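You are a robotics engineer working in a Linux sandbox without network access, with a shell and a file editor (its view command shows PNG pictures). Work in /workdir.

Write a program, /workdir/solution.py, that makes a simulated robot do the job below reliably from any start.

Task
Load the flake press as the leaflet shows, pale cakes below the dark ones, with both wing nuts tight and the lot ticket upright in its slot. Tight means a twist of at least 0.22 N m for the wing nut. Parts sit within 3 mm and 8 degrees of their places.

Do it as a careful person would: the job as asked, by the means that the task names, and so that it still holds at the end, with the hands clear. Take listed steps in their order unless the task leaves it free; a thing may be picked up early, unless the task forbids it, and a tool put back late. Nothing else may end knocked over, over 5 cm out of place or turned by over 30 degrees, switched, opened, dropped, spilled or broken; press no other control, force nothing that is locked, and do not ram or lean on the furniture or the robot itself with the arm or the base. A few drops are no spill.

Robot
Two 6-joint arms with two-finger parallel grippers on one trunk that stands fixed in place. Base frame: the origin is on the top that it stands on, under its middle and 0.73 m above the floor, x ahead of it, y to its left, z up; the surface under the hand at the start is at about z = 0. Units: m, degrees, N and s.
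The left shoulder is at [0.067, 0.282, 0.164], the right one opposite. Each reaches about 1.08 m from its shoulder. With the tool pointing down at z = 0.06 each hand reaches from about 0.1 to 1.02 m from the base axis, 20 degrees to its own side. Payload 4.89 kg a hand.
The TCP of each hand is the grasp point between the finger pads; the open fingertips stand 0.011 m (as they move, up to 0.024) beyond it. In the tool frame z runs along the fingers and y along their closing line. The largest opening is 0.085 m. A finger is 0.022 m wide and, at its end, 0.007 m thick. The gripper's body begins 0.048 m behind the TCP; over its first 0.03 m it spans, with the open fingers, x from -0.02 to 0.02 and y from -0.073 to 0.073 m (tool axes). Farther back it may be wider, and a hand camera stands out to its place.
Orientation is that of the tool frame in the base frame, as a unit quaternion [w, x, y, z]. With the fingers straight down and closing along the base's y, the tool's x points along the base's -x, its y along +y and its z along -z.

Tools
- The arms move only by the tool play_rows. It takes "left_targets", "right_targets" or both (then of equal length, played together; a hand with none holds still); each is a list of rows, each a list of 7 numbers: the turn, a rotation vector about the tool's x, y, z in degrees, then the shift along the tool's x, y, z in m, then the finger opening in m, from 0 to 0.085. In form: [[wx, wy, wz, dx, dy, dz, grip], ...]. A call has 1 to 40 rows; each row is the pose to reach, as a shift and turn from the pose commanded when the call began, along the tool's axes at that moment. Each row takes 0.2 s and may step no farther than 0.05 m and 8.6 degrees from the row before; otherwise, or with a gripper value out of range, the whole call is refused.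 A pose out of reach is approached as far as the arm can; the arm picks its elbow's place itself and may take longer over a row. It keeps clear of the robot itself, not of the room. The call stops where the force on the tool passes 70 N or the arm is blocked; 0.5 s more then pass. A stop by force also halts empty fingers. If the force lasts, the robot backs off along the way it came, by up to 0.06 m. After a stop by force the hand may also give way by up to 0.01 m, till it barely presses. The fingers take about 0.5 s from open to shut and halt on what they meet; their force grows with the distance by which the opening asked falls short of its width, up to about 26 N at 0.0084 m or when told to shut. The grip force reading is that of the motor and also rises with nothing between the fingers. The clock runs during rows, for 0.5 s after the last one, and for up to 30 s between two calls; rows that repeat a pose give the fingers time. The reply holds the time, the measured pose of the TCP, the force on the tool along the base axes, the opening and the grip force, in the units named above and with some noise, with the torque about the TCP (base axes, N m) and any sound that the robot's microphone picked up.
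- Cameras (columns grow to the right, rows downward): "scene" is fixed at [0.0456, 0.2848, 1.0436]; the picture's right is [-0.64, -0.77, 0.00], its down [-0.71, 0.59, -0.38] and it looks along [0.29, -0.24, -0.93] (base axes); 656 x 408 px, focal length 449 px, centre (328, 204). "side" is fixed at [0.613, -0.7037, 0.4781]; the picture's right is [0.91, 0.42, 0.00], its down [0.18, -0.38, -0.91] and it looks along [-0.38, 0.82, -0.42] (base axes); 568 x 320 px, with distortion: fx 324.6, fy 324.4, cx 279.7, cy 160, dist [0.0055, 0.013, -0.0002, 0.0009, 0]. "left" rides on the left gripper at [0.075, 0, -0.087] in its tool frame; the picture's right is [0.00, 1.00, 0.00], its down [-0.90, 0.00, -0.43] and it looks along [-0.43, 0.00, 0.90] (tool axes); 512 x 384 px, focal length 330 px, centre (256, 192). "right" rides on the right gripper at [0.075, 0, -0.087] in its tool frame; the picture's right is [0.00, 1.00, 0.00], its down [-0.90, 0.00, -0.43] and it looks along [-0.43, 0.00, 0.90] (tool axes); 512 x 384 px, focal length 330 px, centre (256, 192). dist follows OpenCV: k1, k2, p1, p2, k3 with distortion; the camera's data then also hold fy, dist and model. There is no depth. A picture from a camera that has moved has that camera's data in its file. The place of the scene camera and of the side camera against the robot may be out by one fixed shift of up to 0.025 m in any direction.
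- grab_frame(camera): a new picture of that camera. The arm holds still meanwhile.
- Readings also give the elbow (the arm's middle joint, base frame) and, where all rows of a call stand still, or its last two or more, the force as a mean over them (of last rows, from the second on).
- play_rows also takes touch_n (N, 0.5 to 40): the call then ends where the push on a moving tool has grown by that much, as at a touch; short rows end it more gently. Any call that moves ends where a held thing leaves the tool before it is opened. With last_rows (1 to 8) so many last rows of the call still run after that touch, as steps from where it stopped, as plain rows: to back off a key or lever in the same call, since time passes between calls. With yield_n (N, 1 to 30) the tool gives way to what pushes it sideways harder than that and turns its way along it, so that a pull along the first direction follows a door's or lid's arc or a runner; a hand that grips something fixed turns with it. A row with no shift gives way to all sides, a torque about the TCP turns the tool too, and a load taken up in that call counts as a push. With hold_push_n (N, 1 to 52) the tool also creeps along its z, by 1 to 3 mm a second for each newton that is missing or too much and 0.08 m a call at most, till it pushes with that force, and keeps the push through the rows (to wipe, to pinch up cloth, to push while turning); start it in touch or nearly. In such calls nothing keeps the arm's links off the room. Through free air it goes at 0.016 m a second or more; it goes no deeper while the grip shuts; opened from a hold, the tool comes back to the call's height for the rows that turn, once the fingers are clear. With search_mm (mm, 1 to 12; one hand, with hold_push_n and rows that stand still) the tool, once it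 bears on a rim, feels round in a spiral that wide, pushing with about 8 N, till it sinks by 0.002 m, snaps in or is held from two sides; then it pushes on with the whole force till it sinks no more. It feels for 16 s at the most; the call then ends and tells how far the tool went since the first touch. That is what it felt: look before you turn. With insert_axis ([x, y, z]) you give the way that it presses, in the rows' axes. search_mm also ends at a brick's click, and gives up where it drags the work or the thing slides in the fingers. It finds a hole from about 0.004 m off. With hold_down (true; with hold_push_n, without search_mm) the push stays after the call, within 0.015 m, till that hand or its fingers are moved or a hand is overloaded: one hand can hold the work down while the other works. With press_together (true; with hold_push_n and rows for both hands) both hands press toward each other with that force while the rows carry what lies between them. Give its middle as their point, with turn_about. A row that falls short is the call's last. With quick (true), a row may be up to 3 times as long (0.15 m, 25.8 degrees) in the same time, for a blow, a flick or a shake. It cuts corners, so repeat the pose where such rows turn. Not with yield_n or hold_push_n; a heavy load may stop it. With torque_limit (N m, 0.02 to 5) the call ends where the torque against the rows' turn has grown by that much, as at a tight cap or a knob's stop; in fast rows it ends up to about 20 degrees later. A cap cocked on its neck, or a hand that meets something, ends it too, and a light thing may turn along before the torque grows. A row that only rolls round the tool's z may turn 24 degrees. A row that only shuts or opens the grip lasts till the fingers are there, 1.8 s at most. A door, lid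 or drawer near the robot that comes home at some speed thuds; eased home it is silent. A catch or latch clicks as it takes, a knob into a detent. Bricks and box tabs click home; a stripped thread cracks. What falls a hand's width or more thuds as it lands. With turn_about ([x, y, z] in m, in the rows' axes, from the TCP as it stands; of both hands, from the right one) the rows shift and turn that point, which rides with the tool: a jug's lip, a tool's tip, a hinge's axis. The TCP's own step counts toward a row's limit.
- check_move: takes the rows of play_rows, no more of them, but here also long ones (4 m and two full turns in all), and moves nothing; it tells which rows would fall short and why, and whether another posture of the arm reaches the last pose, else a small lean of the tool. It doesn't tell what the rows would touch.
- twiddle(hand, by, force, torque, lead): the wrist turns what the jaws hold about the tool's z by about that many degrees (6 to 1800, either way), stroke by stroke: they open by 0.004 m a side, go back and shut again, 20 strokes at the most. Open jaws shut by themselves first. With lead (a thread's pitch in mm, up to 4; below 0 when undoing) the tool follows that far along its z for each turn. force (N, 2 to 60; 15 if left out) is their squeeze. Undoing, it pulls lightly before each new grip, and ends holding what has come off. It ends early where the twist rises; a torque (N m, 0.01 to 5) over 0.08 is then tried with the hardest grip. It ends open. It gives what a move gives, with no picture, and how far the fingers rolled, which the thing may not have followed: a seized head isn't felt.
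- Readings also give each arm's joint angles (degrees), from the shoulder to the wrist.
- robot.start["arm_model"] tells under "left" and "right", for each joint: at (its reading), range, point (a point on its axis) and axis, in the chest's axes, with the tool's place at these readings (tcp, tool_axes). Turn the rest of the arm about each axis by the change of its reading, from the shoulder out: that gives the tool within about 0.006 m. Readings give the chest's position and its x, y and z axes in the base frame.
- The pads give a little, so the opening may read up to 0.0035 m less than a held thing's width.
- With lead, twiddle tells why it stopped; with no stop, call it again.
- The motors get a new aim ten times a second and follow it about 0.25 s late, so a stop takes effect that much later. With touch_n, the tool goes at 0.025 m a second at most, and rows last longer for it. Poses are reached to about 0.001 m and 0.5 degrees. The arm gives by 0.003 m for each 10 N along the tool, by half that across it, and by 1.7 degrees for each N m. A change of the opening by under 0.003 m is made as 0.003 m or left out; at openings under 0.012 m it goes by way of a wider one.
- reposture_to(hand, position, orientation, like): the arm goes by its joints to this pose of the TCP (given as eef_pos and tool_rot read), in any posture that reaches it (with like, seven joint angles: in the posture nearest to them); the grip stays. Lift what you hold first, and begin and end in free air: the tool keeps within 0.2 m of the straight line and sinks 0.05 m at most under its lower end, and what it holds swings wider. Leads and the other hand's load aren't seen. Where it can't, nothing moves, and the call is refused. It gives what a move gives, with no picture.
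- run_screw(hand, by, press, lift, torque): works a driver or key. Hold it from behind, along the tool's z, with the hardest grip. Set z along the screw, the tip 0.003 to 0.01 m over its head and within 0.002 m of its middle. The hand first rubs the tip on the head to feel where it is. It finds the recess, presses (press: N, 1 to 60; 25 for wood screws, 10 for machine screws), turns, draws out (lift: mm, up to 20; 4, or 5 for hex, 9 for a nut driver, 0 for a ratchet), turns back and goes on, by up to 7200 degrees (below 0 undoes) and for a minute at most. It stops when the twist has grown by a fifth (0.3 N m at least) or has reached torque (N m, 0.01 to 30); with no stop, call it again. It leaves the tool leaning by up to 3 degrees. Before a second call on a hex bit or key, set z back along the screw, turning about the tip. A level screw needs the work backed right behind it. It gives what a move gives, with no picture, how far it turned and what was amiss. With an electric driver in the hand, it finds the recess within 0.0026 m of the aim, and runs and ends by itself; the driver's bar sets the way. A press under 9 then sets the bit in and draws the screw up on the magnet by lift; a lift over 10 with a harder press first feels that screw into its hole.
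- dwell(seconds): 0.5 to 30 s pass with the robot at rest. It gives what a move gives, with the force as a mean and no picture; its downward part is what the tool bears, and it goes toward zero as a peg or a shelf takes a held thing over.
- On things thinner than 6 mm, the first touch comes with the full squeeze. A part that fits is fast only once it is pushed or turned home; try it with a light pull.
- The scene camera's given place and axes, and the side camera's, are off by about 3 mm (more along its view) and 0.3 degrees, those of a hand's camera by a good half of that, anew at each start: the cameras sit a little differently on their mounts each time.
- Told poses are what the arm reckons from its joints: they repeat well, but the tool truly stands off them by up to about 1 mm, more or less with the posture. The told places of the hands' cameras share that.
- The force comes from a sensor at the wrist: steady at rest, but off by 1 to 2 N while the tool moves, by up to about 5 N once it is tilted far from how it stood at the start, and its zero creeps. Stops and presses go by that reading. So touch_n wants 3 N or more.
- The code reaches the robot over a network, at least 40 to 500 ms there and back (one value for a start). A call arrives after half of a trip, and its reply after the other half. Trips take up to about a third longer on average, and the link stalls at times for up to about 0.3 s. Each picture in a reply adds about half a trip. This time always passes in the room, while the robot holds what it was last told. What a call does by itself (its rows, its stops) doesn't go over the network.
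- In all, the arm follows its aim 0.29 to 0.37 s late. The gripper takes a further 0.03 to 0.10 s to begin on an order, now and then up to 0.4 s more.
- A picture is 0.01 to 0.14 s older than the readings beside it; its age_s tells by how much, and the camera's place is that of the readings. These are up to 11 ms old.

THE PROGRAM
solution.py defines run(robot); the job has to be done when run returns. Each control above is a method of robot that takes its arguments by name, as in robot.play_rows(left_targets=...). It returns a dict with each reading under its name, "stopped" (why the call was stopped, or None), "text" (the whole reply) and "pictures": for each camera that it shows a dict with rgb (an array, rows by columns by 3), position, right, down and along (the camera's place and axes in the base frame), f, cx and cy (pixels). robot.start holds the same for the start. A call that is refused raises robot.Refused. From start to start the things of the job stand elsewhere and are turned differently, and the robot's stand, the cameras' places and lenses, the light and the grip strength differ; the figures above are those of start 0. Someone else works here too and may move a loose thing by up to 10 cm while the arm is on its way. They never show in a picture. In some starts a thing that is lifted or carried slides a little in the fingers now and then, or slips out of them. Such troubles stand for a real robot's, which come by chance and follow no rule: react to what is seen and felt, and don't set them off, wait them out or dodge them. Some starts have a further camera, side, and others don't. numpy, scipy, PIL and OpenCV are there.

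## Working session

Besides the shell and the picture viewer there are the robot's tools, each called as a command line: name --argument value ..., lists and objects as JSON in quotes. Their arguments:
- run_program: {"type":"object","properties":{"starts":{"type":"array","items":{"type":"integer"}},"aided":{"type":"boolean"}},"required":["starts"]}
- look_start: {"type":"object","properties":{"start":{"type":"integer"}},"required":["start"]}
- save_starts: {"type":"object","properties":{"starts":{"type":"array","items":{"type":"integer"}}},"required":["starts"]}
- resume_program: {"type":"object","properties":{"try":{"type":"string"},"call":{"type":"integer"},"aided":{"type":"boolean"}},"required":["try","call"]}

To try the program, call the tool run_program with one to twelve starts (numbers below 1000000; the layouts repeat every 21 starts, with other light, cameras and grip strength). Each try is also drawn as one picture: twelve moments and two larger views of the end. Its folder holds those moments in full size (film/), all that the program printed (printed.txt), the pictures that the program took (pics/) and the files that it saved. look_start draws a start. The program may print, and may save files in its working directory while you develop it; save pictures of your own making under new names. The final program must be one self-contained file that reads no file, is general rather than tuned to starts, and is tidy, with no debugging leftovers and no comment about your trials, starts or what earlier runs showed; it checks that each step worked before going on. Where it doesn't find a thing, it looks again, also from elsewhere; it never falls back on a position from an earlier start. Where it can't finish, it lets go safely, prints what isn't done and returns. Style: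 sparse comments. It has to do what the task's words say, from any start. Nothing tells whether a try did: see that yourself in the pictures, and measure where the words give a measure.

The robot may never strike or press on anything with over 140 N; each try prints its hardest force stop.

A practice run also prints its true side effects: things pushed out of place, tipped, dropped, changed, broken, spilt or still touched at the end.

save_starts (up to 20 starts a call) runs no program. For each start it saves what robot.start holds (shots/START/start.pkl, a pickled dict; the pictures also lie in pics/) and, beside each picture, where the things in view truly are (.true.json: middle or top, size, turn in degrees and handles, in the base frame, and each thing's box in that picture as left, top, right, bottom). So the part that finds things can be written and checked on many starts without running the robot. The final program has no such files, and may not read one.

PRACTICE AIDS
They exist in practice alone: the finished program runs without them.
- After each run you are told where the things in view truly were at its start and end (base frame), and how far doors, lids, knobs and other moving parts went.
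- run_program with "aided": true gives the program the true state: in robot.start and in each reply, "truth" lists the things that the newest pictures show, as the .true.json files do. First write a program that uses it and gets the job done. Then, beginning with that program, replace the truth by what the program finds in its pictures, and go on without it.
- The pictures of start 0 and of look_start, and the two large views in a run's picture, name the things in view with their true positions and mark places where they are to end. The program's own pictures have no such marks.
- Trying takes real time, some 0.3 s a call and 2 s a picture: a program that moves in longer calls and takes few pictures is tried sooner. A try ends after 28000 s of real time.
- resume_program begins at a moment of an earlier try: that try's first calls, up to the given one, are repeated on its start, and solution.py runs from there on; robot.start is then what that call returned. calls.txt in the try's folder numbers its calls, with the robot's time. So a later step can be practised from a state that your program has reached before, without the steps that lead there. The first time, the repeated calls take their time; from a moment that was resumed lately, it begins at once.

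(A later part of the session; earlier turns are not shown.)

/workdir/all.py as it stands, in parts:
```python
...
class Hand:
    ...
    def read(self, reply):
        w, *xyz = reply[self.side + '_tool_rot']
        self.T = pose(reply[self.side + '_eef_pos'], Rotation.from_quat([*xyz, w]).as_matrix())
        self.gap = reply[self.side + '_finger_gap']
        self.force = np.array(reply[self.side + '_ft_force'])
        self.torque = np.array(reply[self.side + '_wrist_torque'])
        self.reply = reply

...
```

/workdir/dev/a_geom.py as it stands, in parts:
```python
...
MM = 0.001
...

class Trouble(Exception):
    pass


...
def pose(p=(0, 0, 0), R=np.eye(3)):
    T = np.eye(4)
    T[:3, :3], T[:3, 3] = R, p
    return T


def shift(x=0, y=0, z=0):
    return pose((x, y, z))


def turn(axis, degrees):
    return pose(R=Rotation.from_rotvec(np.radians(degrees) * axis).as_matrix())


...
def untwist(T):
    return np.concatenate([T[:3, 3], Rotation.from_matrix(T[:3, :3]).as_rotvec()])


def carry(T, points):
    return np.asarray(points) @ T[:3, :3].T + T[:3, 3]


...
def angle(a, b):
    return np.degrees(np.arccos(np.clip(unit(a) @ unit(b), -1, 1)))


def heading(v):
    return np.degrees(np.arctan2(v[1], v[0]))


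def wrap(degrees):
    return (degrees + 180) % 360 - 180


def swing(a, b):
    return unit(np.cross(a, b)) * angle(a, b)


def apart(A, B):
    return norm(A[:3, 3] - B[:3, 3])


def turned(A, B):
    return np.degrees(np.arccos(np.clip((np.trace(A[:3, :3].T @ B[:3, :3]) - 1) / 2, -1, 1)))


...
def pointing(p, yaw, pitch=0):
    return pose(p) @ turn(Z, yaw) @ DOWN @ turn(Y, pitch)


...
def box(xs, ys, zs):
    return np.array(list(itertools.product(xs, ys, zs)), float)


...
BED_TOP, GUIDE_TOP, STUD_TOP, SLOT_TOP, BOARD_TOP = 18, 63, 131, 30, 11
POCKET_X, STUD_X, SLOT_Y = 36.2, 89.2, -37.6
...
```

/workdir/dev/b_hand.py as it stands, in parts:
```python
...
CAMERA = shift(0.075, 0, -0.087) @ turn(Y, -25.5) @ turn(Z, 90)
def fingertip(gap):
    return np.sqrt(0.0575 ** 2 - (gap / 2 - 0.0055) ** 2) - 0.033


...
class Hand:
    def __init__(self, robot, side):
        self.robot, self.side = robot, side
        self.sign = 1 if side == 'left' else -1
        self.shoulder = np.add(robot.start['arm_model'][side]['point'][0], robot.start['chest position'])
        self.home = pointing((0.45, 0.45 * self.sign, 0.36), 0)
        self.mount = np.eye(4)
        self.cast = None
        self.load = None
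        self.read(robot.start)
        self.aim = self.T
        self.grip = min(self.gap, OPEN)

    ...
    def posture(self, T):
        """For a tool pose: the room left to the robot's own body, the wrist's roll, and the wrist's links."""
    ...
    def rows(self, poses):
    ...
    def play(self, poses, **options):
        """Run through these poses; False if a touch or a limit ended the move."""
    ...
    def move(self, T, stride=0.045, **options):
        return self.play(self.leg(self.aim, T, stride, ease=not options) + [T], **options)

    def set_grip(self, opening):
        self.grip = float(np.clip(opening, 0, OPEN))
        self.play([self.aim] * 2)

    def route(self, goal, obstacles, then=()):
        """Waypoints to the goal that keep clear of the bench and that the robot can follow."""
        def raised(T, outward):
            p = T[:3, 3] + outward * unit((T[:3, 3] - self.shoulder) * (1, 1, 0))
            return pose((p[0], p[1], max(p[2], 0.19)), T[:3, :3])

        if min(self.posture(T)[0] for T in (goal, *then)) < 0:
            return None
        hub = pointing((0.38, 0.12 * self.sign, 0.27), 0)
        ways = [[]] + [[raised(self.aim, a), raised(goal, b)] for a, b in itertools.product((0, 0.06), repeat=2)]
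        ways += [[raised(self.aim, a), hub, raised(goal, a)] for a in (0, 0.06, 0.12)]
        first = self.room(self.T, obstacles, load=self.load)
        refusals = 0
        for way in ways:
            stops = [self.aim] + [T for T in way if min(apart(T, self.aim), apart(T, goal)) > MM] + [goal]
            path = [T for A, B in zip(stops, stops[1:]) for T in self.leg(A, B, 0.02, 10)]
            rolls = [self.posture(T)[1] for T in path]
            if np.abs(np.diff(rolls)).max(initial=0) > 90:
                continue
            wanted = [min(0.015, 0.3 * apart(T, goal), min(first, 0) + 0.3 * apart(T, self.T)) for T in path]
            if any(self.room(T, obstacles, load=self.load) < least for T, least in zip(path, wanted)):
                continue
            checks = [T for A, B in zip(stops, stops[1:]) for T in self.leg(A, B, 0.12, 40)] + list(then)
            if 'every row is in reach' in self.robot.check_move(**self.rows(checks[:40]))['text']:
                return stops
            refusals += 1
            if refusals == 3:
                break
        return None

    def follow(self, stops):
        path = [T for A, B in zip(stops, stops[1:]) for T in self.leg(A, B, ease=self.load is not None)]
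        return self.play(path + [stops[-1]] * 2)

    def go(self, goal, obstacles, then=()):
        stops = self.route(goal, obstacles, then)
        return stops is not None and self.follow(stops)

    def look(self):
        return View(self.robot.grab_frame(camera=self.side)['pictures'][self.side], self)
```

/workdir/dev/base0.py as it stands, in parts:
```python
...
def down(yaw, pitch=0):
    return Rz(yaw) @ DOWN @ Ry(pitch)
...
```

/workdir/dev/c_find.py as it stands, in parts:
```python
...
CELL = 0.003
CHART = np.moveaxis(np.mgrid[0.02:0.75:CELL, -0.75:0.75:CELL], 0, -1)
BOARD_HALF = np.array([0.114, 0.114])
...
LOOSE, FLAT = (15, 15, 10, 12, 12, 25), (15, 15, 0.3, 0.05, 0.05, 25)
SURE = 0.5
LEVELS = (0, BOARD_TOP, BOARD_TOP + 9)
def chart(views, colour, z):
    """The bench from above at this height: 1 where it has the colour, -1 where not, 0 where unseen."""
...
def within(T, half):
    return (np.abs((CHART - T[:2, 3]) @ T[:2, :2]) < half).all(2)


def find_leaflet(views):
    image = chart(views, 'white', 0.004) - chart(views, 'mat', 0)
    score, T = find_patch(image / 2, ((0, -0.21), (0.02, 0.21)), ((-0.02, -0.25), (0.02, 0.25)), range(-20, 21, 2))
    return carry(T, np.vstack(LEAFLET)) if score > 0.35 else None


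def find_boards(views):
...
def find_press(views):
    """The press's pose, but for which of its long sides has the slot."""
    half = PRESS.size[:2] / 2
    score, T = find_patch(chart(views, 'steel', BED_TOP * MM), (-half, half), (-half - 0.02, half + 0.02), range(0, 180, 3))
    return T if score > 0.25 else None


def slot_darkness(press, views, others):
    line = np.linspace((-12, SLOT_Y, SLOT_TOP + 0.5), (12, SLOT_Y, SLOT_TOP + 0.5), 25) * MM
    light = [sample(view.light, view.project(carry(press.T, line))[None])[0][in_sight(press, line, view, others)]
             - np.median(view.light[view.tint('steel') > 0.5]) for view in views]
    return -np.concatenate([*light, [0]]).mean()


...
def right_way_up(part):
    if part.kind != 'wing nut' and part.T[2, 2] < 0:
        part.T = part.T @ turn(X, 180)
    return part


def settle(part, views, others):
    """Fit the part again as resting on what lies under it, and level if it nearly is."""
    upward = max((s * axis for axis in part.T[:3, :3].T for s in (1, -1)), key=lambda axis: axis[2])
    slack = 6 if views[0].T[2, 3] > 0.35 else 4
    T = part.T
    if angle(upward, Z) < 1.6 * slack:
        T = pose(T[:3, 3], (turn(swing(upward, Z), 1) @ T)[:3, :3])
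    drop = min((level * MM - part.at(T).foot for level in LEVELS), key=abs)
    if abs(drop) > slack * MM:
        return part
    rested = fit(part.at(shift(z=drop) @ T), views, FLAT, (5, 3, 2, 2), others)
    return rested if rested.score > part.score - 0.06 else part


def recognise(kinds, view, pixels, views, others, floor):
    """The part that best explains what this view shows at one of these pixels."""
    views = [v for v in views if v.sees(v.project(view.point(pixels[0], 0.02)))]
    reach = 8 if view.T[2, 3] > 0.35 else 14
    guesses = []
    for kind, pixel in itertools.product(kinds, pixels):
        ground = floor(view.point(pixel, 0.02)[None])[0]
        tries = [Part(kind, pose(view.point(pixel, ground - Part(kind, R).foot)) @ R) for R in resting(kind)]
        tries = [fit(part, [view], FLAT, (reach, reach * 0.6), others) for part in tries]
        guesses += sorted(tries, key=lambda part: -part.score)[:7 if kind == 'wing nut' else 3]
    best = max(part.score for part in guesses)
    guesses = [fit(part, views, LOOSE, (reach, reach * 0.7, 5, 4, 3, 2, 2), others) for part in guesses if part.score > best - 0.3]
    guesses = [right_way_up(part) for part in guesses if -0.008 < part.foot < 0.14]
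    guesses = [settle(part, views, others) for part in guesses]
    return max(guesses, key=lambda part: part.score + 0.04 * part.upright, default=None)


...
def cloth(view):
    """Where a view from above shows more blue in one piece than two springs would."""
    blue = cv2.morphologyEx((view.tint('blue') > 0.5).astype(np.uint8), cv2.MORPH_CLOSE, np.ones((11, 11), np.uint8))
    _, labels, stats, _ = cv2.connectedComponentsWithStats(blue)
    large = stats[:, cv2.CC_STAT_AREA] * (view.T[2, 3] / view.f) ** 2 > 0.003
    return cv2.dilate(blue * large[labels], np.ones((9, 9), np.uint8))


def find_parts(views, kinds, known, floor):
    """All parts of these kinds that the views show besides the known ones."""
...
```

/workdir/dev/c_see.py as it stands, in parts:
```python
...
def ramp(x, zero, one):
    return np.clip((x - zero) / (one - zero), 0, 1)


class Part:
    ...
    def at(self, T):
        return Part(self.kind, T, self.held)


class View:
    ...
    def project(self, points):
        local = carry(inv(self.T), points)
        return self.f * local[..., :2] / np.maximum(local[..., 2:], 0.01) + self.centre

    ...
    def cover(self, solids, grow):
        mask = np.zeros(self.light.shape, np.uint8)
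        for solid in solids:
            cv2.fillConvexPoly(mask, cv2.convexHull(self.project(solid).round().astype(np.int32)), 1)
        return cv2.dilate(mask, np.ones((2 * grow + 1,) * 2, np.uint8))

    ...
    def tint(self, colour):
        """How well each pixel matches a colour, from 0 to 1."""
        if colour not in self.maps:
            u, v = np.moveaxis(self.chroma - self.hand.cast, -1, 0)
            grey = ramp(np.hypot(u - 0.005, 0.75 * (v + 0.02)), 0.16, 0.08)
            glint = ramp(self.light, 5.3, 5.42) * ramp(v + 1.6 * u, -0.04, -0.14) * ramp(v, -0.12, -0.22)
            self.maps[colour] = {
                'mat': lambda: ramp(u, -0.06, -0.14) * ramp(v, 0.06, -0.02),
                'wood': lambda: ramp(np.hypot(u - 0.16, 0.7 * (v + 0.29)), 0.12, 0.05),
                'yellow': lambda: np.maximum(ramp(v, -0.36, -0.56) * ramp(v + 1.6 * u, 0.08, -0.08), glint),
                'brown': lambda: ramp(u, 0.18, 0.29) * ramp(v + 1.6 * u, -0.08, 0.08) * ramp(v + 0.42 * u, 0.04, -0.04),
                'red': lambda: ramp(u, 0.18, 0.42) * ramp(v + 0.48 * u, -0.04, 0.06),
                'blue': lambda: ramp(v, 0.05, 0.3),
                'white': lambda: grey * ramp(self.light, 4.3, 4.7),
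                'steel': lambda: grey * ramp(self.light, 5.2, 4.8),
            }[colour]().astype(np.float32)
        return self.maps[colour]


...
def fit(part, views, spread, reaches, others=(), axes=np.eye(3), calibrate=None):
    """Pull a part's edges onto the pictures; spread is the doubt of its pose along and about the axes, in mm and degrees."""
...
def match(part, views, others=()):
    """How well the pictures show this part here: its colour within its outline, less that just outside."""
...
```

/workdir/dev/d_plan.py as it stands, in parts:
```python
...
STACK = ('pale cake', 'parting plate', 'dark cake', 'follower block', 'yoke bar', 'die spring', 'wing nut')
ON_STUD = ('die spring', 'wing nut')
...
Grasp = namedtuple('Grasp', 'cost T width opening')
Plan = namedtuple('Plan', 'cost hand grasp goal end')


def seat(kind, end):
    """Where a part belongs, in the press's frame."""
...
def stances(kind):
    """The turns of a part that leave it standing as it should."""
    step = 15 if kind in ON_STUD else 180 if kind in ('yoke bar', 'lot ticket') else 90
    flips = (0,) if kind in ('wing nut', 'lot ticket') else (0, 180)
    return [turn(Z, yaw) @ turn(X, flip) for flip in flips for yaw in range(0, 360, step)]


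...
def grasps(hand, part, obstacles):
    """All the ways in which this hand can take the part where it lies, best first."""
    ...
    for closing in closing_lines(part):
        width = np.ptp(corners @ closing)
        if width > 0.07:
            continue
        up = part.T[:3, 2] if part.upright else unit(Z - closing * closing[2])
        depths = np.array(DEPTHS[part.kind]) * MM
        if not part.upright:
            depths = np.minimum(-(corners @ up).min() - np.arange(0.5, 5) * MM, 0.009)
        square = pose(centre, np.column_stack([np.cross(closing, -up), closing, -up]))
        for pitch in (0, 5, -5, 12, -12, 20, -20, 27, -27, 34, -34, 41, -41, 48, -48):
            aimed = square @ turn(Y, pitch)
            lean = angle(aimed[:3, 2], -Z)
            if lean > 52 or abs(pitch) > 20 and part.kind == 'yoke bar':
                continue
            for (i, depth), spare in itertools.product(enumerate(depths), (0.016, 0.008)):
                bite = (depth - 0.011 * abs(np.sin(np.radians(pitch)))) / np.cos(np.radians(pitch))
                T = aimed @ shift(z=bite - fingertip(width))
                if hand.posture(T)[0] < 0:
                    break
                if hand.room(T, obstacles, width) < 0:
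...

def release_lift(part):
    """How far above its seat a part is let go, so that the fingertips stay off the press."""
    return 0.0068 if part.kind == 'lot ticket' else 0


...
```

View /tmp/m.png

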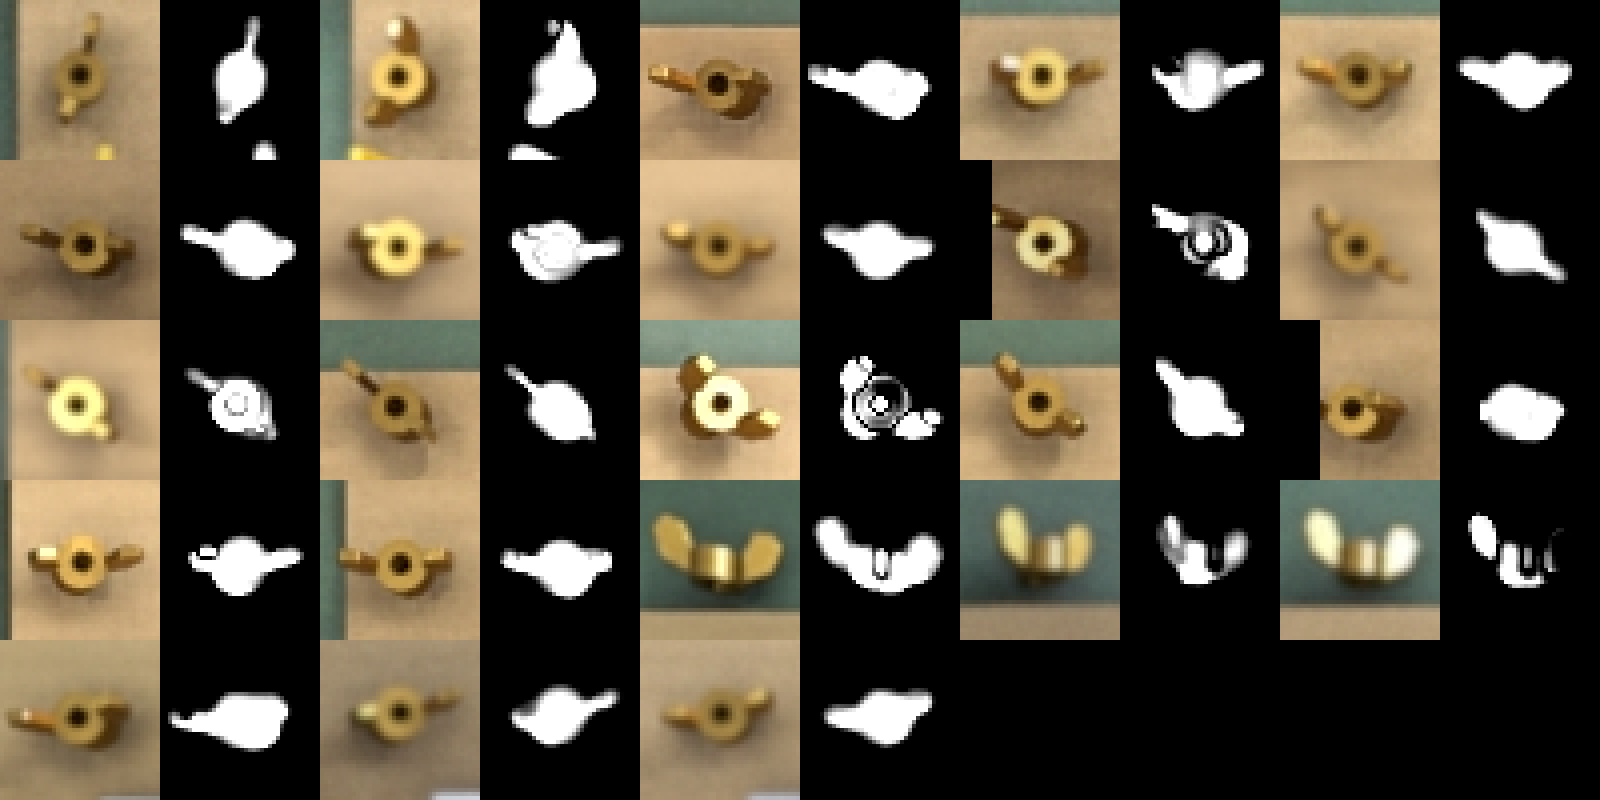

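```bash
cd /workdir && python3 - <<'E'
s=open('dev/c_see.py').read()
s=s.replace("""glint = ramp(self.light, 5.3, 5.42) * ramp(v + 1.6 * u, -0.04, -0.14) * ramp(v, -0.12, -0.22)""",
"""glint = ramp(v + 2.5 * u, 0, -0.1) * ramp(v - 0.22 * ramp(self.light, 5.15, 5.4), -0.27, -0.37)""")
open('dev/c_see.py','w').write(s)
s=open('dev/c_find.py').read()
a=s.index('def settle'); b=s.index('def recognise')
s=s[:a]+'''def settle(part, views, others):
    """Fit the part again as resting on the bench, a board or a pedestal, and level if it nearly is."""
    upward = max((s * axis for axis in part.T[:3, :3].T for s in (1, -1)), key=lambda axis: axis[2])
    slack = 7 if views[0].T[2, 3] > 0.35 else 3.5
    T = part.T
    if angle(upward, Z) < 1.7 * slack:
        T = pose(T[:3, 3], (turn(swing(upward, Z), 1) @ T)[:3, :3])
    levels = LEVELS if part.kind == 'parting plate' else LEVELS[:2]
    drop = min((level * MM - part.at(T).foot for level in levels), key=abs)
    if abs(drop) < slack * MM:
        rested = fit(part.at(shift(z=drop) @ T), views, FLAT, (5, 3, 2, 2), others)
        if rested.score > part.score - 0.1:
            return rested
    part.score -= 0.1
    return part


'''+s[b:]
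s=s.replace("SURE = 0.5","SURE = 0.45")
open('dev/c_find.py','w').write(s)
E
(python3 /tmp/t3.py 0 22 25 27 > /tmp/o1 2>&1 &  python3 /tmp/t3.py 28 29 30 35 > /tmp/o2 2>&1; wait); cat /tmp/o1 /tmp/o2 | grep -v -E "close (pale|foll|die|yoke)"
```

```text
== 0 time 2.2 15.5 press 0.76
       close dark cake 2 [-0.1  0.5  0.2] 1 0.63 | [0.  0.5 0.1] 0 0 0.63
       close parting plate 2 [ 1.3  0.4 -1.5] 0 0.95 | [ 1.2  0.4 -1. ] 0 0 0.95
       close lot ticket 2 [-1.6  0.2  1.2] 7 0.67 | [-1.6  0.2  1.6] 7 0 0.67
       close wing nut 2 [ 1.   0.8 -0.2] 123 0.81 | [1.  0.9 0.2] 123 122 0.81
== 22 time 2.0 22.7 press 0.76
    dark cake -> dark cake [ 0.4 -1.2  0. ] 0 0 0.62
       close dark cake 2 [ 0.1  0.2 -0.5] 5 0.63 | [-0.2  0.1 -0.2] 0 0 0.58
       close parting plate 2 [ 0.4 -0.3 -1.9] 1 0.95 | [ 0.2 -0.3 -1.1] 0 0 0.95
       close lot ticket 2 [1.4 0.4 6.6] 3 0.64 | [1.4 0.4 6.6] 3 0 0.64
       close wing nut 2 [ 0.3 -0.3 -1.5] 1 0.75 | [ 0.5 -0.3 -0.9] 0 0 0.74
    wing nut -> wing nut [-2.3 -0.2 -0.2] 0 0 0.65
== 25 time 2.7 24.5 press 0.82
       close dark cake 2 [ 1.3 -0.3 -0.4] 1 0.69 | [ 1.2 -0.3 -0.2] 0 0 0.69
       close parting plate 2 [ 0.3 -0.5 -1.1] 1 0.94 | [ 0.3 -0.5 -0.8] 0 0 0.95
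    dark cake -> dark cake [ 1.7  1.3 -0.3] 0 0 0.64
       close lot ticket 2 [-1.8 -1.1  8.6] 7 0.59 | [-1.8 -1.1  8.6] 7 0 0.59
       close wing nut 2 [ 0.4 -0.6 -1.1] 1 0.83 | [ 0.3 -0.6 -0.7] 0 0 0.82
== 27 time 2.3 21.5 press 0.78
       close dark cake 2 [ 0.4 -0.1  0.2] 1 0.64 | [ 0.5 -0.1  0.1] 0 0 0.64
    parting plate -> parting plate [-1.7 -3.8 -0.4] 0 0 0.87
       close parting plate 2 [ 0.3 -1.  -1.8] 0 0.95 | [ 0.1 -1.  -1.1] 0 0 0.95
    parting plate -> parting plate [-1.7 -4.2 -0.3] 0 0 0.92
    yoke bar -> yoke bar [-2.3 -4.   0.2] 0 0 0.82
    lot ticket -> lot ticket [-1.5 -4.7  0.2] 0 0 0.9
       close lot ticket 2 [-2.3 -0.8  0.8] 7 0.7 | [-2.1 -0.8  1.7] 7 0 0.62
    wing nut -> wing nut [-2.3 -5.  -0.2] 0 0 0.78
    wing nut -> wing nut [-2.2 -5.1  0.7] 124 122 0.81
       close wing nut 2 [ 0.6 -1.6 -0.3] 123 0.83 | [ 0.7 -1.6  0.1] 123 122 0.82
    extra parting plate [ 0.301 -0.145  0.025] 0.49
== 28 time 2.1 18.0 press 0.77
       close dark cake 2 [ 0.6  0.2 -0.4] 0 0.67 | [ 0.5  0.2 -0.2] 0 0 0.67
       close parting plate 2 [-0.4 -0.5 -1.6] 1 0.95 | [-0.5 -0.5 -1. ] 0 0 0.95
    dark cake -> dark cake [ 2.9 -1.2  0.1] 0 0 0.65
       close lot ticket 2 [-1.  -0.9 -0.6] 2 0.67 | [-0.6 -0.4 -0. ] 0 0 0.71
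       close wing nut 2 [-0.1 -0.8 -1.5] 1 0.8 | [-0.2 -0.8 -0.9] 0 0 0.8
== 29 time 2.4 22.8 press 0.73
       close dark cake 2 [ 0.2 -0.6  0. ] 0 0.66 | [ 0.3 -0.5  0. ] 0 0 0.66
       close parting plate 2 [-0.3  0.7 -1.1] 1 0.95 | [-0.4  0.7 -0.7] 0 0 0.95
       close lot ticket 2 [-1.5 -0.6  0.8] 5 0.58 | [-1.5 -0.6  0.8] 5 0 0.58
       close wing nut 2 [ 0.5  0.5 -0. ] 123 0.79 | [0.5 0.5 0.3] 123 122 0.78
== 30 time 2.7 20.5 press 0.74
    dark cake -> dark cake [-0.7  0.2  0.2] 0 0 0.64
       close dark cake 2 [-0.7 -0.1 -1.1] 3 0.53 | [-0.9 -0.2 -0.3] 0 0 0.52
       close parting plate 2 [-1.   0.6 -1.4] 1 0.94 | [-1.2  0.6 -0.8] 0 0 0.94
       close lot ticket 2 [-3.   1.1  0.7] 5 0.57 | [-3.   1.1  0.7] 5 0 0.57
       close wing nut 2 [-1.1  0.3 -0.6] 91 0.83 | [-1.1  0.3 -0.3] 91 90 0.84
== 35 time 2.2 27.0 press 0.8
       close dark cake 2 [-0.1 -0.3 -0.5] 0 0.64 | [-0.1 -0.3 -0.3] 0 0 0.63
       close parting plate 2 [ 0.   0.3 -1.8] 1 0.95 | [-0.2  0.3 -1.1] 0 0 0.95
       close lot ticket 2 [-2.7  0.6  1.2] 7 0.68 | [-2.8  0.6  1.6] 7 0 0.68
       close wing nut 2 [-0.2  0.2 -1.1] 1 0.81 | [-0.3  0.2 -0.8] 0 0 0.82
    extra parting plate [ 0.282 -0.092  0.036] 0.52
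```

```bash
cd /workdir/dev && python3 - <<'E'
s=open('d_plan.py').read()
s=s.replace("""Plan = namedtuple('Plan', 'cost hand grasp goal end')
""","""Plan = namedtuple('Plan', 'cost goal end')


class Obstacles:
    def __init__(self, groups, boards):
        self.points = np.vstack([points for points, _ in groups])
        self.margins = np.concatenate([np.full(len(points), margin) for points, margin in groups])
        self.boards = boards

    def floor(self, points):
        over = [(np.abs(carry(inv(T), points)[:, :2]) < BOARD_HALF + 0.003).all(1) for T in self.boards]
        return BOARD_TOP * MM * np.any([np.zeros(len(points)), *over], axis=0)
""")
s=s.replace("""        square = pose(centre, np.column_stack([np.cross(closing, -up), closing, -up]))
""","""        square = pose(centre, np.column_stack([np.cross(closing, -up), closing, -up]))
        if part.kind == 'yoke bar':
            square = square @ shift(x=0.018)  # brings one of its holes under the camera
""")
a=s.index('def release_lift')
s=s[:a]+'''def fitting(hand, load, width, press, ends, obstacles, bound=np.inf):
    """The best way to bring a part, held like this, to its seat."""
    best = None
    kind = load.kind
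    limit = 3 if kind in ('wing nut', 'lot ticket') else 6 if kind in STACK[:3] else 21
    for end, stance in itertools.product(ends, stances(kind)):
        goal = press @ seat(kind, end) @ stance
        if kind == 'lot ticket':  # let go before the fingertips come down on the guides
            goal = shift(z=max(0, (GUIDE_TOP + 1.5) * MM + fingertip(width) - (goal @ inv(load.T))[2, 3])) @ goal
        T = goal @ inv(load.T)
        lean = angle(T[:3, 2], -Z)
        if lean > limit or kind not in ON_STUD and abs(T[:3, 1] @ press[:3, 1]) < 0.9:
            continue
        roll = hand.posture(T)[1]
        cost = lean + (0.05 * abs(roll - 150) if kind == 'wing nut' else 0.02 * abs(roll)) + 0.5 * max(0, abs(roll) - 160)
        if cost < bound:
            room = min(hand.room(shift(z=up) @ T, obstacles, width + spare_in_press(kind))
                       for up in (0, 0.015, 0.03, hover_height(goal, kind)))
            cost += 4 * max(0, 3 - room / MM)
            if room > 0 and cost < bound:
                best, bound = Plan(cost, goal, end), cost
    return best


def spare_in_press(kind):
    return 0 if kind == 'lot ticket' else 0.008


def hover_height(goal, kind):
    return STUD_TOP * MM + 0.018 - Part(kind, goal).foot


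class Ground:
    """The bare stretches of the mat and of the boards."""

    def __init__(self, bare, obstacles):
        bare = bare.astype(np.uint8)
        for T in obstacles.boards:
            bare[within(T, BOARD_HALF + 0.004) & ~within(T, BOARD_HALF - 0.004)] = 0
        bare[self.cells(obstacles.points)] = 0
        self.clear = cv2.distanceTransform(bare, cv2.DIST_L2, 5) * CELL
        self.obstacles = obstacles

    @staticmethod
    def cells(points):
        return tuple(((points[:, :2] - CHART[0, 0]) / CELL).round().astype(int).clip(0, np.array(CHART.shape[:2]) - 1).T)

    def spots(self, hand, part):
        """Roomy places near the part, where this hand can reach straight down."""
        places = CHART[::3, ::3].reshape(-1, 2)
        clear = self.clear[::3, ::3].ravel()
        worth = np.minimum(clear, 0.06 + 0.03 * (part.kind == 'yoke bar')) - 0.1 * norm(places - part.T[:2, 3], axis=1)
        spots = []
        for i in np.argsort(-worth):
            if clear[i] < np.sort(part.shape.size)[1] / 2 + 0.012 or any(norm(places[i] - p[:2]) < 0.04 for p in spots):
                continue
            spot = np.append(places[i], self.obstacles.floor(np.append(places[i], 0)[None]))
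            if all(hand.room(pointing(spot + 0.045 * Z, yaw), self.obstacles, 0.06) > 0 for yaw in (-90, -45, 0, 45, 90)):
                spots.append(spot)
                if len(spots) == 8:
                    break
        return spots


def staging(hand, load, width, was_up, spots, ground, bound=np.inf):
    """The best way to set a held part down: upright, or so that it tips upright, or else as it lay."""
    tips_back = {'wing nut': 44, 'die spring': 12}.get(load.kind, 0)
    ups = [(0, s * load.T[:3, 2], tips_back) for s in ((1,) if load.kind == 'wing nut' else (1, -1))]
    ways = []
    for price, up, slack in ups * (load.kind != 'lot ticket') + [(200, was_up, 0)]:
        ideal = wrap(180 - np.degrees(np.arctan2(up[0], up[2])))
        for pitch in {np.clip(ideal, -limit, limit) for limit in (50, 56, 62, 68)}:
            if abs(up[1]) < 0.3 and abs(ideal - pitch) <= slack:
                ways += [(price + abs(ideal - pitch) + 0.2 * abs(pitch) + rank + 0.01 * abs(yaw), spot, yaw, pitch)
                         for rank, spot in enumerate(spots) for yaw in range(-180, 180, 30)]
    for cost, spot, yaw, pitch in sorted(ways, key=lambda way: way[0]):
        if cost >= bound:
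            break
        R = pose(R=(pointing((0, 0, 0), yaw, pitch) @ load.T)[:3, :3])
        part = load.at(pose(spot - load.at(R).foot * Z) @ R)
        T = part.T @ inv(load.T)
        if abs(hand.posture(T)[1]) < 160 and ground.clear[ground.cells(part.skin)].min() > 0.008 and all(
                hand.room(A, ground.obstacles, width + 0.012) > 0 for A in (T, T @ shift(z=-0.045), shift(z=0.03) @ T)):
            return Plan(cost, part.T, None)
    return None


def best_grasp(part, options, finish):
    """Of these grasps, the one that goes best with what is to follow."""
    best, bound = None, np.inf
    for grasp in options:
        plan = grasp.cost < bound and finish(part.at(inv(grasp.T) @ part.T), grasp, bound - grasp.cost)
        if plan:
            best, bound = grasp, grasp.cost + plan.cost
    return best
'''
open('d_plan.py','w').write(s)
s=open('a_geom.py').read()
s=s.replace('''class Trouble(Exception):
    pass
''','''class Setback(Exception):
    """A step didn't work; the job goes on after a fresh look."""
''')
open('a_geom.py','w').write(s)
E
cat > e_job.py <<'E'


# ---------------------------------------------------------------- the job

ENDS = {kind: (0,) if kind in ('yoke bar', 'lot ticket') else (-1, 1) for kind in STACK + ('lot ticket',)}
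OVERHEAD = turn(Z, 90) @ turn(X, 180) @ inv(CAMERA)
LOOKOUTS = ((0.40, 0.34), (0.40, 0.10), (0.31, 0.16), (0.31, 0.42))
VIEWPOINTS = ((0, 25), (-80, -5), (0, -5), (80, -5), (-45, 55), (45, 55), (0, 55), (-45, 25), (-90, 55), (0, 40), (-45, 40))
NEAR = (6, 6, 0.3, 0.05, 0.05, 8)
PITCH, RUN_DOWN, SNUG, TIGHT, ENOUGH = 0.00125, 1980, 0.15, 0.33, 0.27


class Job:
    def __init__(self, robot):
        self.hands = [Hand(robot, side) for side in ('left', 'right')]
        self.active = self.located_by = None
        self.leaflet = self.press = self.bare = None
        self.boards, self.loose, self.stands = [], [], []
        self.seated = {}
        self.nut_holds = {}
        self.tight = False

    # what is where

    @property
    def assembly(self):
        return [Part(kind, self.press.T @ T) for (kind, _), T in self.seated.items()]

    def besides(self, part=None):
        return [other for other in (self.press, *self.assembly, *self.loose) if other is not part]

    def open_ends(self, kind):
        return [end for end in ENDS[kind] if (kind, end) not in self.seated]

    def obstacles(self, skip=None):
        groups = [(np.zeros((1, 3)), 0)] + [(points, MM) for points in self.stands]
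        groups += [(part.skin, 2 * MM) for part in self.loose if part is not skip]
        if self.press:
            groups += [(part.skin, 0.3 * MM) for part in (self.press, *self.assembly)]
        if self.leaflet is not None:
            low, high = (np.linspace(*edge, 60) for edge in self.leaflet.reshape(2, 2, 3))
            groups.append((np.linspace(low, high, 40).reshape(-1, 3), 0.01))
        return Obstacles(groups, self.boards)

    def travel(self, hand, goal, then=()):
        if not hand.go(goal, self.obstacles(), then):
            raise Setback('the hand did not get to where it was going')

    def take_over(self, hand):
        if self.active and self.active is not hand:
            self.travel(self.active, self.active.home)
        self.active = hand

    def survey(self, wide):
        views = []
        for hand in sorted(self.hands, key=lambda hand: hand is not self.active):
            self.take_over(hand)
            views += [hand.look() for x, y in LOOKOUTS[:4 if wide else 2]
                      if hand.go(shift(x, y * hand.sign, 0.48) @ OVERHEAD, self.obstacles())]
        if self.leaflet is None:
            self.leaflet = find_leaflet(views)
        for view in views:
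            view.blind |= cloth(view) | view.cover([self.leaflet] * (self.leaflet is not None), 4)
        if len(self.boards) < 2:
            self.boards = find_boards(views)
        self.spot_press(views)
        wanted = {kind: len(self.open_ends(kind)) - sum(bool(h.load) and h.load.kind == kind for h in self.hands) for kind in ENDS}
        found = find_parts(views, [kind for kind in ENDS if wanted[kind]], [self.press, *self.assembly], self.obstacles().floor)
        self.loose = [part for kind in ENDS for part in [p for p in found if p.kind == kind][:wanted[kind]]]
        self.stands = self.stands or [points for points in map(stand_under, self.loose) if len(points)]
        for view in views:
            hidden = view.cover([solid for part in self.loose for solid in part.solids], 4)
            view.maps['bare'] = np.max([view.tint('mat'), view.tint('wood'), hidden], axis=0)
        self.bare = (chart(views, 'bare', 0.005) > 0.1) & within(shift(0.33, 0), (0.2, 0.56))
        log('survey', [(p.kind, p.T, p.score) for p in self.loose])

    def spot_press(self, views):
        if self.press and match(self.press, views, self.assembly) > 0.4:
            return
        T = find_press(views)
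        if T is None:
            raise Setback('the press is not in sight')
        if self.press and T[:3, 0] @ self.press.T[:3, 0] < 0:
            T = T @ turn(Z, 180)
        self.press, self.located_by = fit(Part('press', T), views, FLAT, (6, 4, 3, 2)), None

    def locate_press(self, hand):
        """Measure the press from three sides with this hand's camera, which also tells how that camera sits."""
        self.located_by = None
        above = (*self.press.T[:2, 3], 0.23 if hand.load else 0.19)
        views = [hand.look() for yaw in (-100, 0, 100) if hand.go(pointing(above, yaw - 30 * hand.sign), self.obstacles())]
        others = self.besides(self.press)
        sides = [fit(self.press.at(self.press.T @ turn(Z, yaw)), views, FLAT, (12, 8, 6, 4, 3), others) for yaw in (0, 180)]
        press = sides[0] if self.seated else max(sides, key=lambda side: slot_darkness(side, views, others))
        press = fit(press, views, FLAT, (4, 3, 3, 2, 2, 1.5), others, calibrate=None if hand.calibrated else hand)
        log('press', hand.side, len(views), press.T, press.score, untwist(hand.mount) * (1000, 1000, 1000, 57, 57, 57))
        if len(views) < 2 or press.score < 0.4:
            raise Setback('the press is not where it was seen')
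        self.press, self.located_by, hand.calibrated = press, hand, True

    def press_in_place(self, view):
        seen = fit(self.press, [view], NEAR, (10, 7, 5, 3, 2, 2), self.besides(self.press))
        studs = [(end * STUD_X * MM, 0, 0) for end in (-1, 1)]
        log('  press check', (carry(inv(self.press.T) @ seen.T, studs) - studs)[:, :2] * 1000, seen.score)
        return seen.score > 0.25 and norm(carry(seen.T, studs) - carry(self.press.T, studs), axis=1).max() < 0.0025

    def inspect(self, hand, part):
        """Measure a loose part from close by."""
        views, others = [], self.besides(part)
        for yaw, pitch in VIEWPOINTS:
            R = pointing((0, 0, 0), yaw * hand.sign, pitch)
            T = pose(part.T[:3, 3] - carry(R @ CAMERA, (0, -0.012, 0.26 if part.kind == 'yoke bar' else 0.2))) @ R
            eye = (T @ CAMERA)[:3, 3]
            if len(views) < 3 and all(angle(eye - part.T[:3, 3], v.T[:3, 3] - part.T[:3, 3]) > 25 for v in views):
                if hand.room(T, self.obstacles()) > 0.005 and hand.go(T, self.obstacles()):
                    views.append(hand.look())
        if len(views) < 2:
            raise Setback(f'the {part.kind} cannot be seen from close by')
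        seen = settle(right_way_up(fit(part, views, LOOSE, (14, 10, 7, 5, 4, 3, 2, 2), others)), views, others)
        if seen.score < SURE or seen.T[2, 2] < 0.99:
            other = recognise([part.kind], views[0], [views[0].project(part.T[:3, 3])], views, others, self.obstacles().floor)
            seen = other if other and other.score > seen.score + 0.02 else seen
        log('  inspect', len(views), seen.T, seen.score)
        if seen.score < 0.4:
            raise Setback(f'the {part.kind} is not where it was seen')
        part.T = seen.T

    # taking a part

    def grasp_for(self, hand, part, kind):
        """A grasp that leads to the part's seat, if its turn has come, or else to a better place on the bench."""
        obstacles = self.obstacles(part)
        options = grasps(hand, part, obstacles)
        ends = self.open_ends(kind) if part.kind == kind else []
        direct = best_grasp(part, options, lambda load, grasp, bound: fitting(
            hand, load, grasp.width, self.press.T, ends, obstacles, bound))
        if direct or not options:
            return direct
        ground = Ground(self.bare, obstacles)
        spots = ground.spots(hand, part)
        return best_grasp(part, options, lambda load, grasp, bound: staging(
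            hand, load, grasp.width, grasp.T[2, :3], spots, ground, bound))

    def choose(self, kind):
        """The hand and the part to go for: one of this kind, or else one that lies in its way."""
        wanted = sorted((part for part in self.loose if part.kind == kind), key=lambda part: -norm(part.T[:2, 3]))
        if not wanted:
            raise Setback(f'no {kind} is in sight')
        neighbours = [part for part in self.loose if part.kind != kind and apart(part.T, wanted[0].T) < 0.12]
        for part in wanted + sorted(neighbours, key=lambda part: apart(part.T, wanted[0].T)):
            for hand in sorted(self.hands, key=lambda hand: -hand.sign * part.T[1, 3]):
                if self.grasp_for(hand, part, kind):
                    return hand, part
        raise Setback(f'no hand can take the {kind}')

    def fetch(self, kind):
        hand, part = self.choose(kind)
        self.take_over(hand)
        if self.located_by is not hand:
            self.locate_press(hand)
        self.inspect(hand, part)
        grasp = self.grasp_for(hand, part, kind)
        if not grasp:
            return
        log('  grasp', grasp.cost, grasp.T, grasp.width)
        hand.grip = grasp.opening
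        self.travel(hand, grasp.T @ shift(z=-0.045), [grasp.T])
        seen = fit(part, [hand.look()], NEAR, (12, 8, 5, 3, 2, 2), self.besides(part))
        log('  pre-grasp', (seen.T - part.T)[:3, 3] * 1000, turned(seen.T, part.T), seen.score)
        if seen.score < 0.3 or apart(seen.T, part.T) > 0.003:
            raise Setback(f'the {part.kind} has been moved')
        hand.move(grasp.T, 0.004, touch_n=5)
        if apart(hand.T, grasp.T) > 0.0025:
            raise Setback(f'the fingers met something on their way to the {part.kind}')
        hand.set_grip(0)
        log('  gripped', hand.gap, hand.reply[hand.side + '_grip_force'], (hand.T - grasp.T)[:3, 3] * 1000)
        if not -0.0035 < hand.gap - grasp.width < 0.003 or hand.gap < 0.002:
            raise Setback(f'the fingers missed the {part.kind}')
        held = inv(grasp.T) @ part.T
        held[[0, 2], 3] = (inv(hand.T) @ part.T)[[0, 2], 3]
        hand.load, hand.width, hand.was_up = Part(part.kind, held, True), hand.gap, grasp.T[2, :3]
        self.loose.remove(part)
        lifted = shift(z=0.03) @ hand.aim
        hand.move(lifted if hand.posture(lifted)[0] >= 0 else hand.aim @ shift(z=-0.035))

    def check_hold(self, hand):
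        if abs(hand.gap - hand.width) > min(0.004, hand.width / 2):
            raise Setback(f'the {hand.load.kind} has slipped out of the fingers')

    def measure_hold(self, hand, view):
        """See how the part now sits between the fingers; True if that is much as expected."""
        seen = hand.load.at(hand.T @ hand.load.T)
        for spread, reaches in (((8, 0.3, 8, 0.3, 12, 0.3), (30, 20, 12, 8, 5)), ((1, 0.3, 1, 0.3, 2, 0.3), (3, 3, 2))):
            seen = fit(seen, [view], spread, reaches, axes=hand.T[:3, :3])
        held = inv(hand.T) @ seen.T
        log('  hold', untwist(held @ inv(hand.load.T))[3:] * 57.3, (held - hand.load.T)[:3, 3] * 1000, seen.score)
        steady = apart(held, hand.load.T) < 0.002 and turned(held, hand.load.T) < 3
        if steady:
            hand.load.T[:3, 3] = (hand.load.T[:3, 3] + held[:3, 3]) / 2
        else:
            hand.load.T = held
        return steady

    # putting it in

    def deliver(self, hand, kind):
        self.check_hold(hand)
        if self.located_by is not hand:
            self.locate_press(hand)
        load, obstacles = hand.load, self.obstacles()
        plan = load.kind == kind and fitting(hand, load, hand.width, self.press.T, self.open_ends(kind), obstacles)
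        if not plan:
            return self.set_down(hand)
        T = plan.goal @ inv(load.T)
        self.travel(hand, shift(z=hover_height(plan.goal, kind)) @ T, [T])
        self.check_hold(hand)
        view = hand.look()
        if not self.press_in_place(view):
            self.located_by = None
        if self.measure_hold(hand, view) and self.located_by:
            self.insert(hand, plan)

    def set_down(self, hand):
        load, ground = hand.load, Ground(self.bare, self.obstacles())
        plan = staging(hand, load, hand.width, hand.was_up, ground.spots(hand, load.at(hand.T @ load.T)), ground)
        if not plan:
            raise Setback(f'there is no place to set the {load.kind} down')
        T = plan.goal @ inv(load.T)
        log('  staging', plan.cost, plan.goal, T)
        self.travel(hand, shift(z=0.03) @ T, [T])
        self.check_hold(hand)
        if not self.measure_hold(hand, hand.look()):
            return
        self.lower(hand, T, 5)
        log('  down', (hand.T - T)[:3, 3] * 1000)
        if hand.T[2, 3] > T[2, 3] + 0.005:
            self.back_off(hand)
            raise Setback(f'something lies where the {load.kind} was to be set down')
        part = right_way_up(Part(load.kind, plan.goal))
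        hand.release(0.012)
        self.loose.append(part)
        hand.move(hand.aim @ shift(z=-0.045))

    def lower(self, hand, T, push):
        """Bring the load down to this tool pose or to its first touch, the last bit slowly."""
        if hand.move(shift(z=0.003) @ T, 0.004, touch_n=push):
            hand.move(shift(z=-0.003) @ T, MM, touch_n=3)
        self.check_hold(hand)
        return hand.T[2, 3] - T[2, 3]

    def insert(self, hand, plan):
        kind = hand.load.kind
        T = plan.goal @ inv(hand.load.T)
        if kind == 'wing nut':
            T = shift(z=RUN_DOWN / 360 * PITCH) @ T
        rim = (STUD_TOP if kind in STACK[4:] else SLOT_TOP if kind == 'lot ticket' else GUIDE_TOP) * MM
        rim -= hand.load.at(T @ hand.load.T).foot
        hand.move(shift(z=hand.aim[2, 3] - T[2, 3]) @ T)
        if kind == 'lot ticket':
            hand.move(T, 0.003, touch_n=4)
            above = hand.T[2, 3] - T[2, 3]
        else:
            above = self.lower(hand, T, 5 if kind == 'wing nut' else 8)
        log('  lowered', above * 1000, rim * 1000, hand.force, (hand.T - T)[:2, 3] * 1000)
        for _ in range(3):
            if above < 0.002:
                break
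            if above > rim - 0.003:
                hand.play([hand.aim] * 2, hold_push_n=8, search_mm=4)
                log('  search', hand.reply['text'])
            T[:2, 3] = hand.T[:2, 3]
            above = self.lower(hand, T, 12)
            log('  again', above * 1000, hand.force)
        if above >= 0.002:
            self.back_off(hand)
            raise Setback(f'the {kind} does not go home')
        if kind == 'wing nut':
            self.run_down(hand, plan.end)
        elif kind == 'lot ticket':
            hand.move(pose(-0.8 * MM * self.press.T[:3, 1]) @ hand.aim)
        hand.release(0.008)
        stance = right_way_up(Part(kind, inv(self.press.T) @ plan.goal)).T
        stance[:3, 3] = seat(kind, plan.end)[:3, 3]
        self.seated[kind, plan.end] = stance
        hand.move(shift(z=0.185 - hand.aim[2, 3]) @ hand.aim, 0.02)
        self.confirm(hand.look(), kind, plan.end)

    def confirm(self, view, kind, end):
        part = Part(kind, self.press.T @ self.seated[kind, end])
        others = [other for other in self.besides() if apart(other.T, part.T) > MM]
        seen = fit(part, [view], (3, 3, 1, 3, 3, 5), (8, 5, 3, 2, 2), others)
        log('  seated', kind, end, (seen.T - part.T)[:3, 3] * 1000, turned(seen.T, part.T), seen.score)

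    def back_off(self, hand):
        hand.move(shift(z=max(0.01, 0.19 - hand.aim[2, 3])) @ hand.aim, 0.02)

    # the wing nuts

    def run_down(self, hand, end):
        """Start the nut on its thread and turn it down to just above its spring."""
        axis = shift(*hand.load.T[:2, 3])
        start = hand.posture(hand.T)[1]
        for _ in range(2):
            angles = np.arange(8, min(153, hand.posture(hand.aim)[1] + 160), 8)
            hand.play([hand.aim @ axis @ turn(Z, a) @ inv(axis) for a in angles], hold_push_n=5, torque_limit=0.3)
        on_thread, done = hand.aim, start - hand.posture(hand.T)[1]
        came_off = hand.move(shift(z=0.004) @ on_thread, MM, touch_n=4)
        log('  thread', done, on_thread[2, 3], hand.T[2, 3], came_off)
        if came_off:
            self.back_off(hand)
            raise Setback('the wing nut did not take the thread')
        hand.move(on_thread)
        hand.release(0.032)
        hand.move(pointing(carry(hand.aim @ axis, np.zeros(3)), heading(hand.aim[:3, 1]) - 90))
        while done < RUN_DOWN - 5:
            hand.take_new_hold()
            stroke = min(180, RUN_DOWN - done)
            done += stroke
            if not hand.roll(stroke, stroke / 360 * PITCH, torque_limit=0.2):
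                break
        log('  run down', done, hand.T, hand.torque)
        hand.set_grip(0.05)
        self.nut_holds[end] = inv(self.press.T) @ hand.aim

    def tighten(self, hand, end, target):
        """Turn a nut on until it takes this twist: the twist reached, and how far the hand turned for it."""
        T = self.press.T @ self.nut_holds[end]
        if hand.posture(T)[1] < -20:
            T = T @ turn(Z, -180)
        hand.grip = 0.05
        self.travel(hand, shift(z=0.04) @ T, [T])
        if not self.press_in_place(hand.look()):
            self.located_by = None
            raise Setback('the press has moved')
        hand.move(T @ turn(Z, -15), 0.004, touch_n=5)
        if apart(hand.T, T) > 0.003:
            raise Setback('the fingers met something on their way to the wing nut')
        hand.set_grip(0.05)
        zero = hand.torque[2]
        hand.set_grip(0)
        peak = travel = 0
        twists = []
        while peak < target and travel < 720:
            if hand.posture(hand.aim)[1] < -145:
                hand.take_new_hold()
            step = 20 if peak < target - 0.12 else 8
            hand.roll(step, step / 360 * PITCH, pace=5)
            peak, travel = max(peak, hand.torque[2] - zero), travel + step
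            twists.append(round(hand.torque[2] - zero, 2))
        log('  tighten', end, travel, twists, hand.gap)
        hand.set_grip(0.05)
        self.nut_holds[end] = inv(self.press.T) @ hand.aim
        hand.move(shift(z=0.04) @ hand.aim)
        return peak, travel

    def tighten_both(self):
        """Snug one nut, then take turns, so that the yoke stays level and neither ends up slack."""
        hand = self.active
        if self.located_by is not hand:
            self.locate_press(hand)
        first, last = self.nut_holds
        self.tighten(hand, last, SNUG)
        twists = [self.tighten(hand, end, TIGHT)[0] for end in (first, last, first)]
        if min(twists[-2:]) < ENOUGH:
            raise Setback('a wing nut does not come tight')
        self.tight = True
        self.located_by = None

    # the whole

    def next_step(self):
        kind = next((kind for kind in ENDS if self.open_ends(kind)), None)
        return 'tightening' if kind in ('lot ticket', None) and not self.tight else kind

    def advance(self, step):
        holder = next((hand for hand in self.hands if hand.load), None)
        log('==', step, holder and holder.load.kind)
        if holder:
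            self.take_over(holder)
            self.deliver(holder, step)
        elif step == 'tightening':
            self.tighten_both()
        else:
            self.fetch(step)

    def get_clear(self):
        hand = self.active
        if hand.load and abs(hand.gap - hand.width) > min(0.004, hand.width / 2):
            hand.load = None
        if not hand.load and hand.aim[2, 3] < 0.17:
            hand.set_grip(max(hand.grip, hand.gap + 0.008))
            hand.move(hand.aim @ shift(z=-0.04))
        self.back_off(hand)

    def work(self):
        for hand in self.hands:
            hand.move(hand.home)
        setbacks, moves, stale = 0, 0, True
        while (step := self.next_step()) and setbacks < 8 and moves < 40:
            progress = len(self.seated), self.tight
            try:
                if stale:
                    self.survey(wide=setbacks > 1)
                stale = False
                self.advance(step)
            except (Setback, self.hands[0].robot.Refused) as setback:
                print(f'Looking again: {setback}.')
                setbacks, stale = setbacks + 1, True
                self.get_clear()
            moves += 1
            if progress != (len(self.seated), self.tight):
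                setbacks = moves = 0
        self.travel(self.active, self.active.home)


def run(robot):
    job = Job(robot)
    job.work()
    print('left:', job.next_step())
E
python3 - <<'E'
s=open('/workdir/dev/b_hand.py').read()
s=s.replace("""        self.mount = np.eye(4)
        self.cast = None
        self.load = None
""","""        self.mount, self.calibrated, self.cast = np.eye(4), False, None
        self.load = self.width = self.was_up = None
""")
s=s.replace('''    def route(self''','''    def release(self, spare):
        self.load = None
        self.set_grip(max(self.grip, self.gap + spare))

    def roll(self, degrees, depth=0, pace=20, **options):
        count = int(np.ceil(abs(degrees) / pace))
        poses = [self.aim @ turn(Z, degrees * t) @ shift(z=depth * t) for t in np.linspace(0, 1, count + 1)[1:]]
        self.read(self.robot.play_rows(**self.rows(poses + poses[-1:] * 2), **options))
        self.aim = self.T if self.reply['stopped'] else poses[-1]
        return not self.reply['stopped']

    def take_new_hold(self):
        """Open wider than a nut's wings, go back by half a turn if the wrist needs it, and shut again."""
        self.set_grip(0.05)
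        if self.posture(self.aim)[1] < -10:
            self.roll(-180)
        self.set_grip(0)

    def route(self''')
open('/workdir/dev/b_hand.py','w').write(s)
s=open('/workdir/dev/c_find.py').read()
s+='''

def stand_under(part):
    """Points of the pedestal or the holder that a plate or the ticket is laid out on."""
    if part.kind == 'parting plate' and part.foot > (BOARD_TOP + 5) * MM:
        half, top = (13, 13), part.foot
    elif part.kind == 'lot ticket' and part.upright:
        half, top = (19, 8), part.foot + 0.012
    else:
        return []
    grid = box(*(np.linspace(-h, h, 10) for h in half), [0]) * MM
    return carry(shift(*part.T[:2, 3], top) @ turn(Z, heading(part.T[:3, 0])), grid)
'''
open('/workdir/dev/c_find.py','w').write(s)
E
cat > z_debug.py <<'E'


import pickle, traceback


def _fmt(a):
    if isinstance(a, np.ndarray) and a.shape == (4, 4):
        return '<%s yaw %.1f tilt %.1f>' % (_fmt(a[:3, 3] * 1000), heading(a[:3, 0]), angle(a[:3, 2], Z))
    if isinstance(a, np.ndarray):
        return str(a.round(1).tolist())
    if isinstance(a, (list, tuple)):
        return '(' + ' '.join(map(_fmt, a)) + ')'
    return '%.4g' % a if isinstance(a, float) else str(a)


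_calls = []


def log(*a):
    print('[%d]' % len(_calls), *map(_fmt, a), flush=True)


class _Recorder:
    def __init__(self, robot):
        self._robot, self.Refused, self.start = robot, robot.Refused, robot.start

    def __getattr__(self, name):
        def call(**kw):
            try:
                r = getattr(self._robot, name)(**kw)
            except self.Refused as e:
                _calls.append((name, kw, str(e)))
                raise
            slim = dict(r)
            slim['pictures'] = {k: {a: b for a, b in p.items() if a != 'rgb'} for k, p in r.get('pictures', {}).items()}
            _calls.append((name, kw, slim))
            if r.get('stopped') and 'as much as was asked' not in r['stopped'] or 'out of reach' in r['text'] and name != 'check_move':
                log('  STOP', r.get('stopped') or r['text'][:200])
            for line in r['text'].split('\n'):
                if 'sound' in line or 'heard' in line:
                    log('  SOUND', line)
            return r
        return call


_run = run


def run(robot):
    try:
        _run(_Recorder(robot))
    except Exception:
        traceback.print_exc()
    if not hasattr(robot, 'replay'):
        pickle.dump(({k: v for k, v in robot.start.items() if k != 'pictures'}, _calls), open('calls.pkl', 'wb'))
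E
cat > build.sh <<'E'
#!/bin/bash
cd /workdir/dev
if [ "$1" = final ]; then
  cat a_geom.py b_hand.py c_see.py c_find.py d_plan.py e_job.py | grep -v -E '^\s*log\(|# dev$' > ../solution.py
else
  cat a_geom.py b_hand.py c_see.py c_find.py d_plan.py e_job.py z_debug.py > ../solution.py
fi
python3 -m py_compile ../solution.py && wc -l ../solution.py
E
chmod +x build.sh; ./build.sh
```

```text
1477 ../solution.py
```

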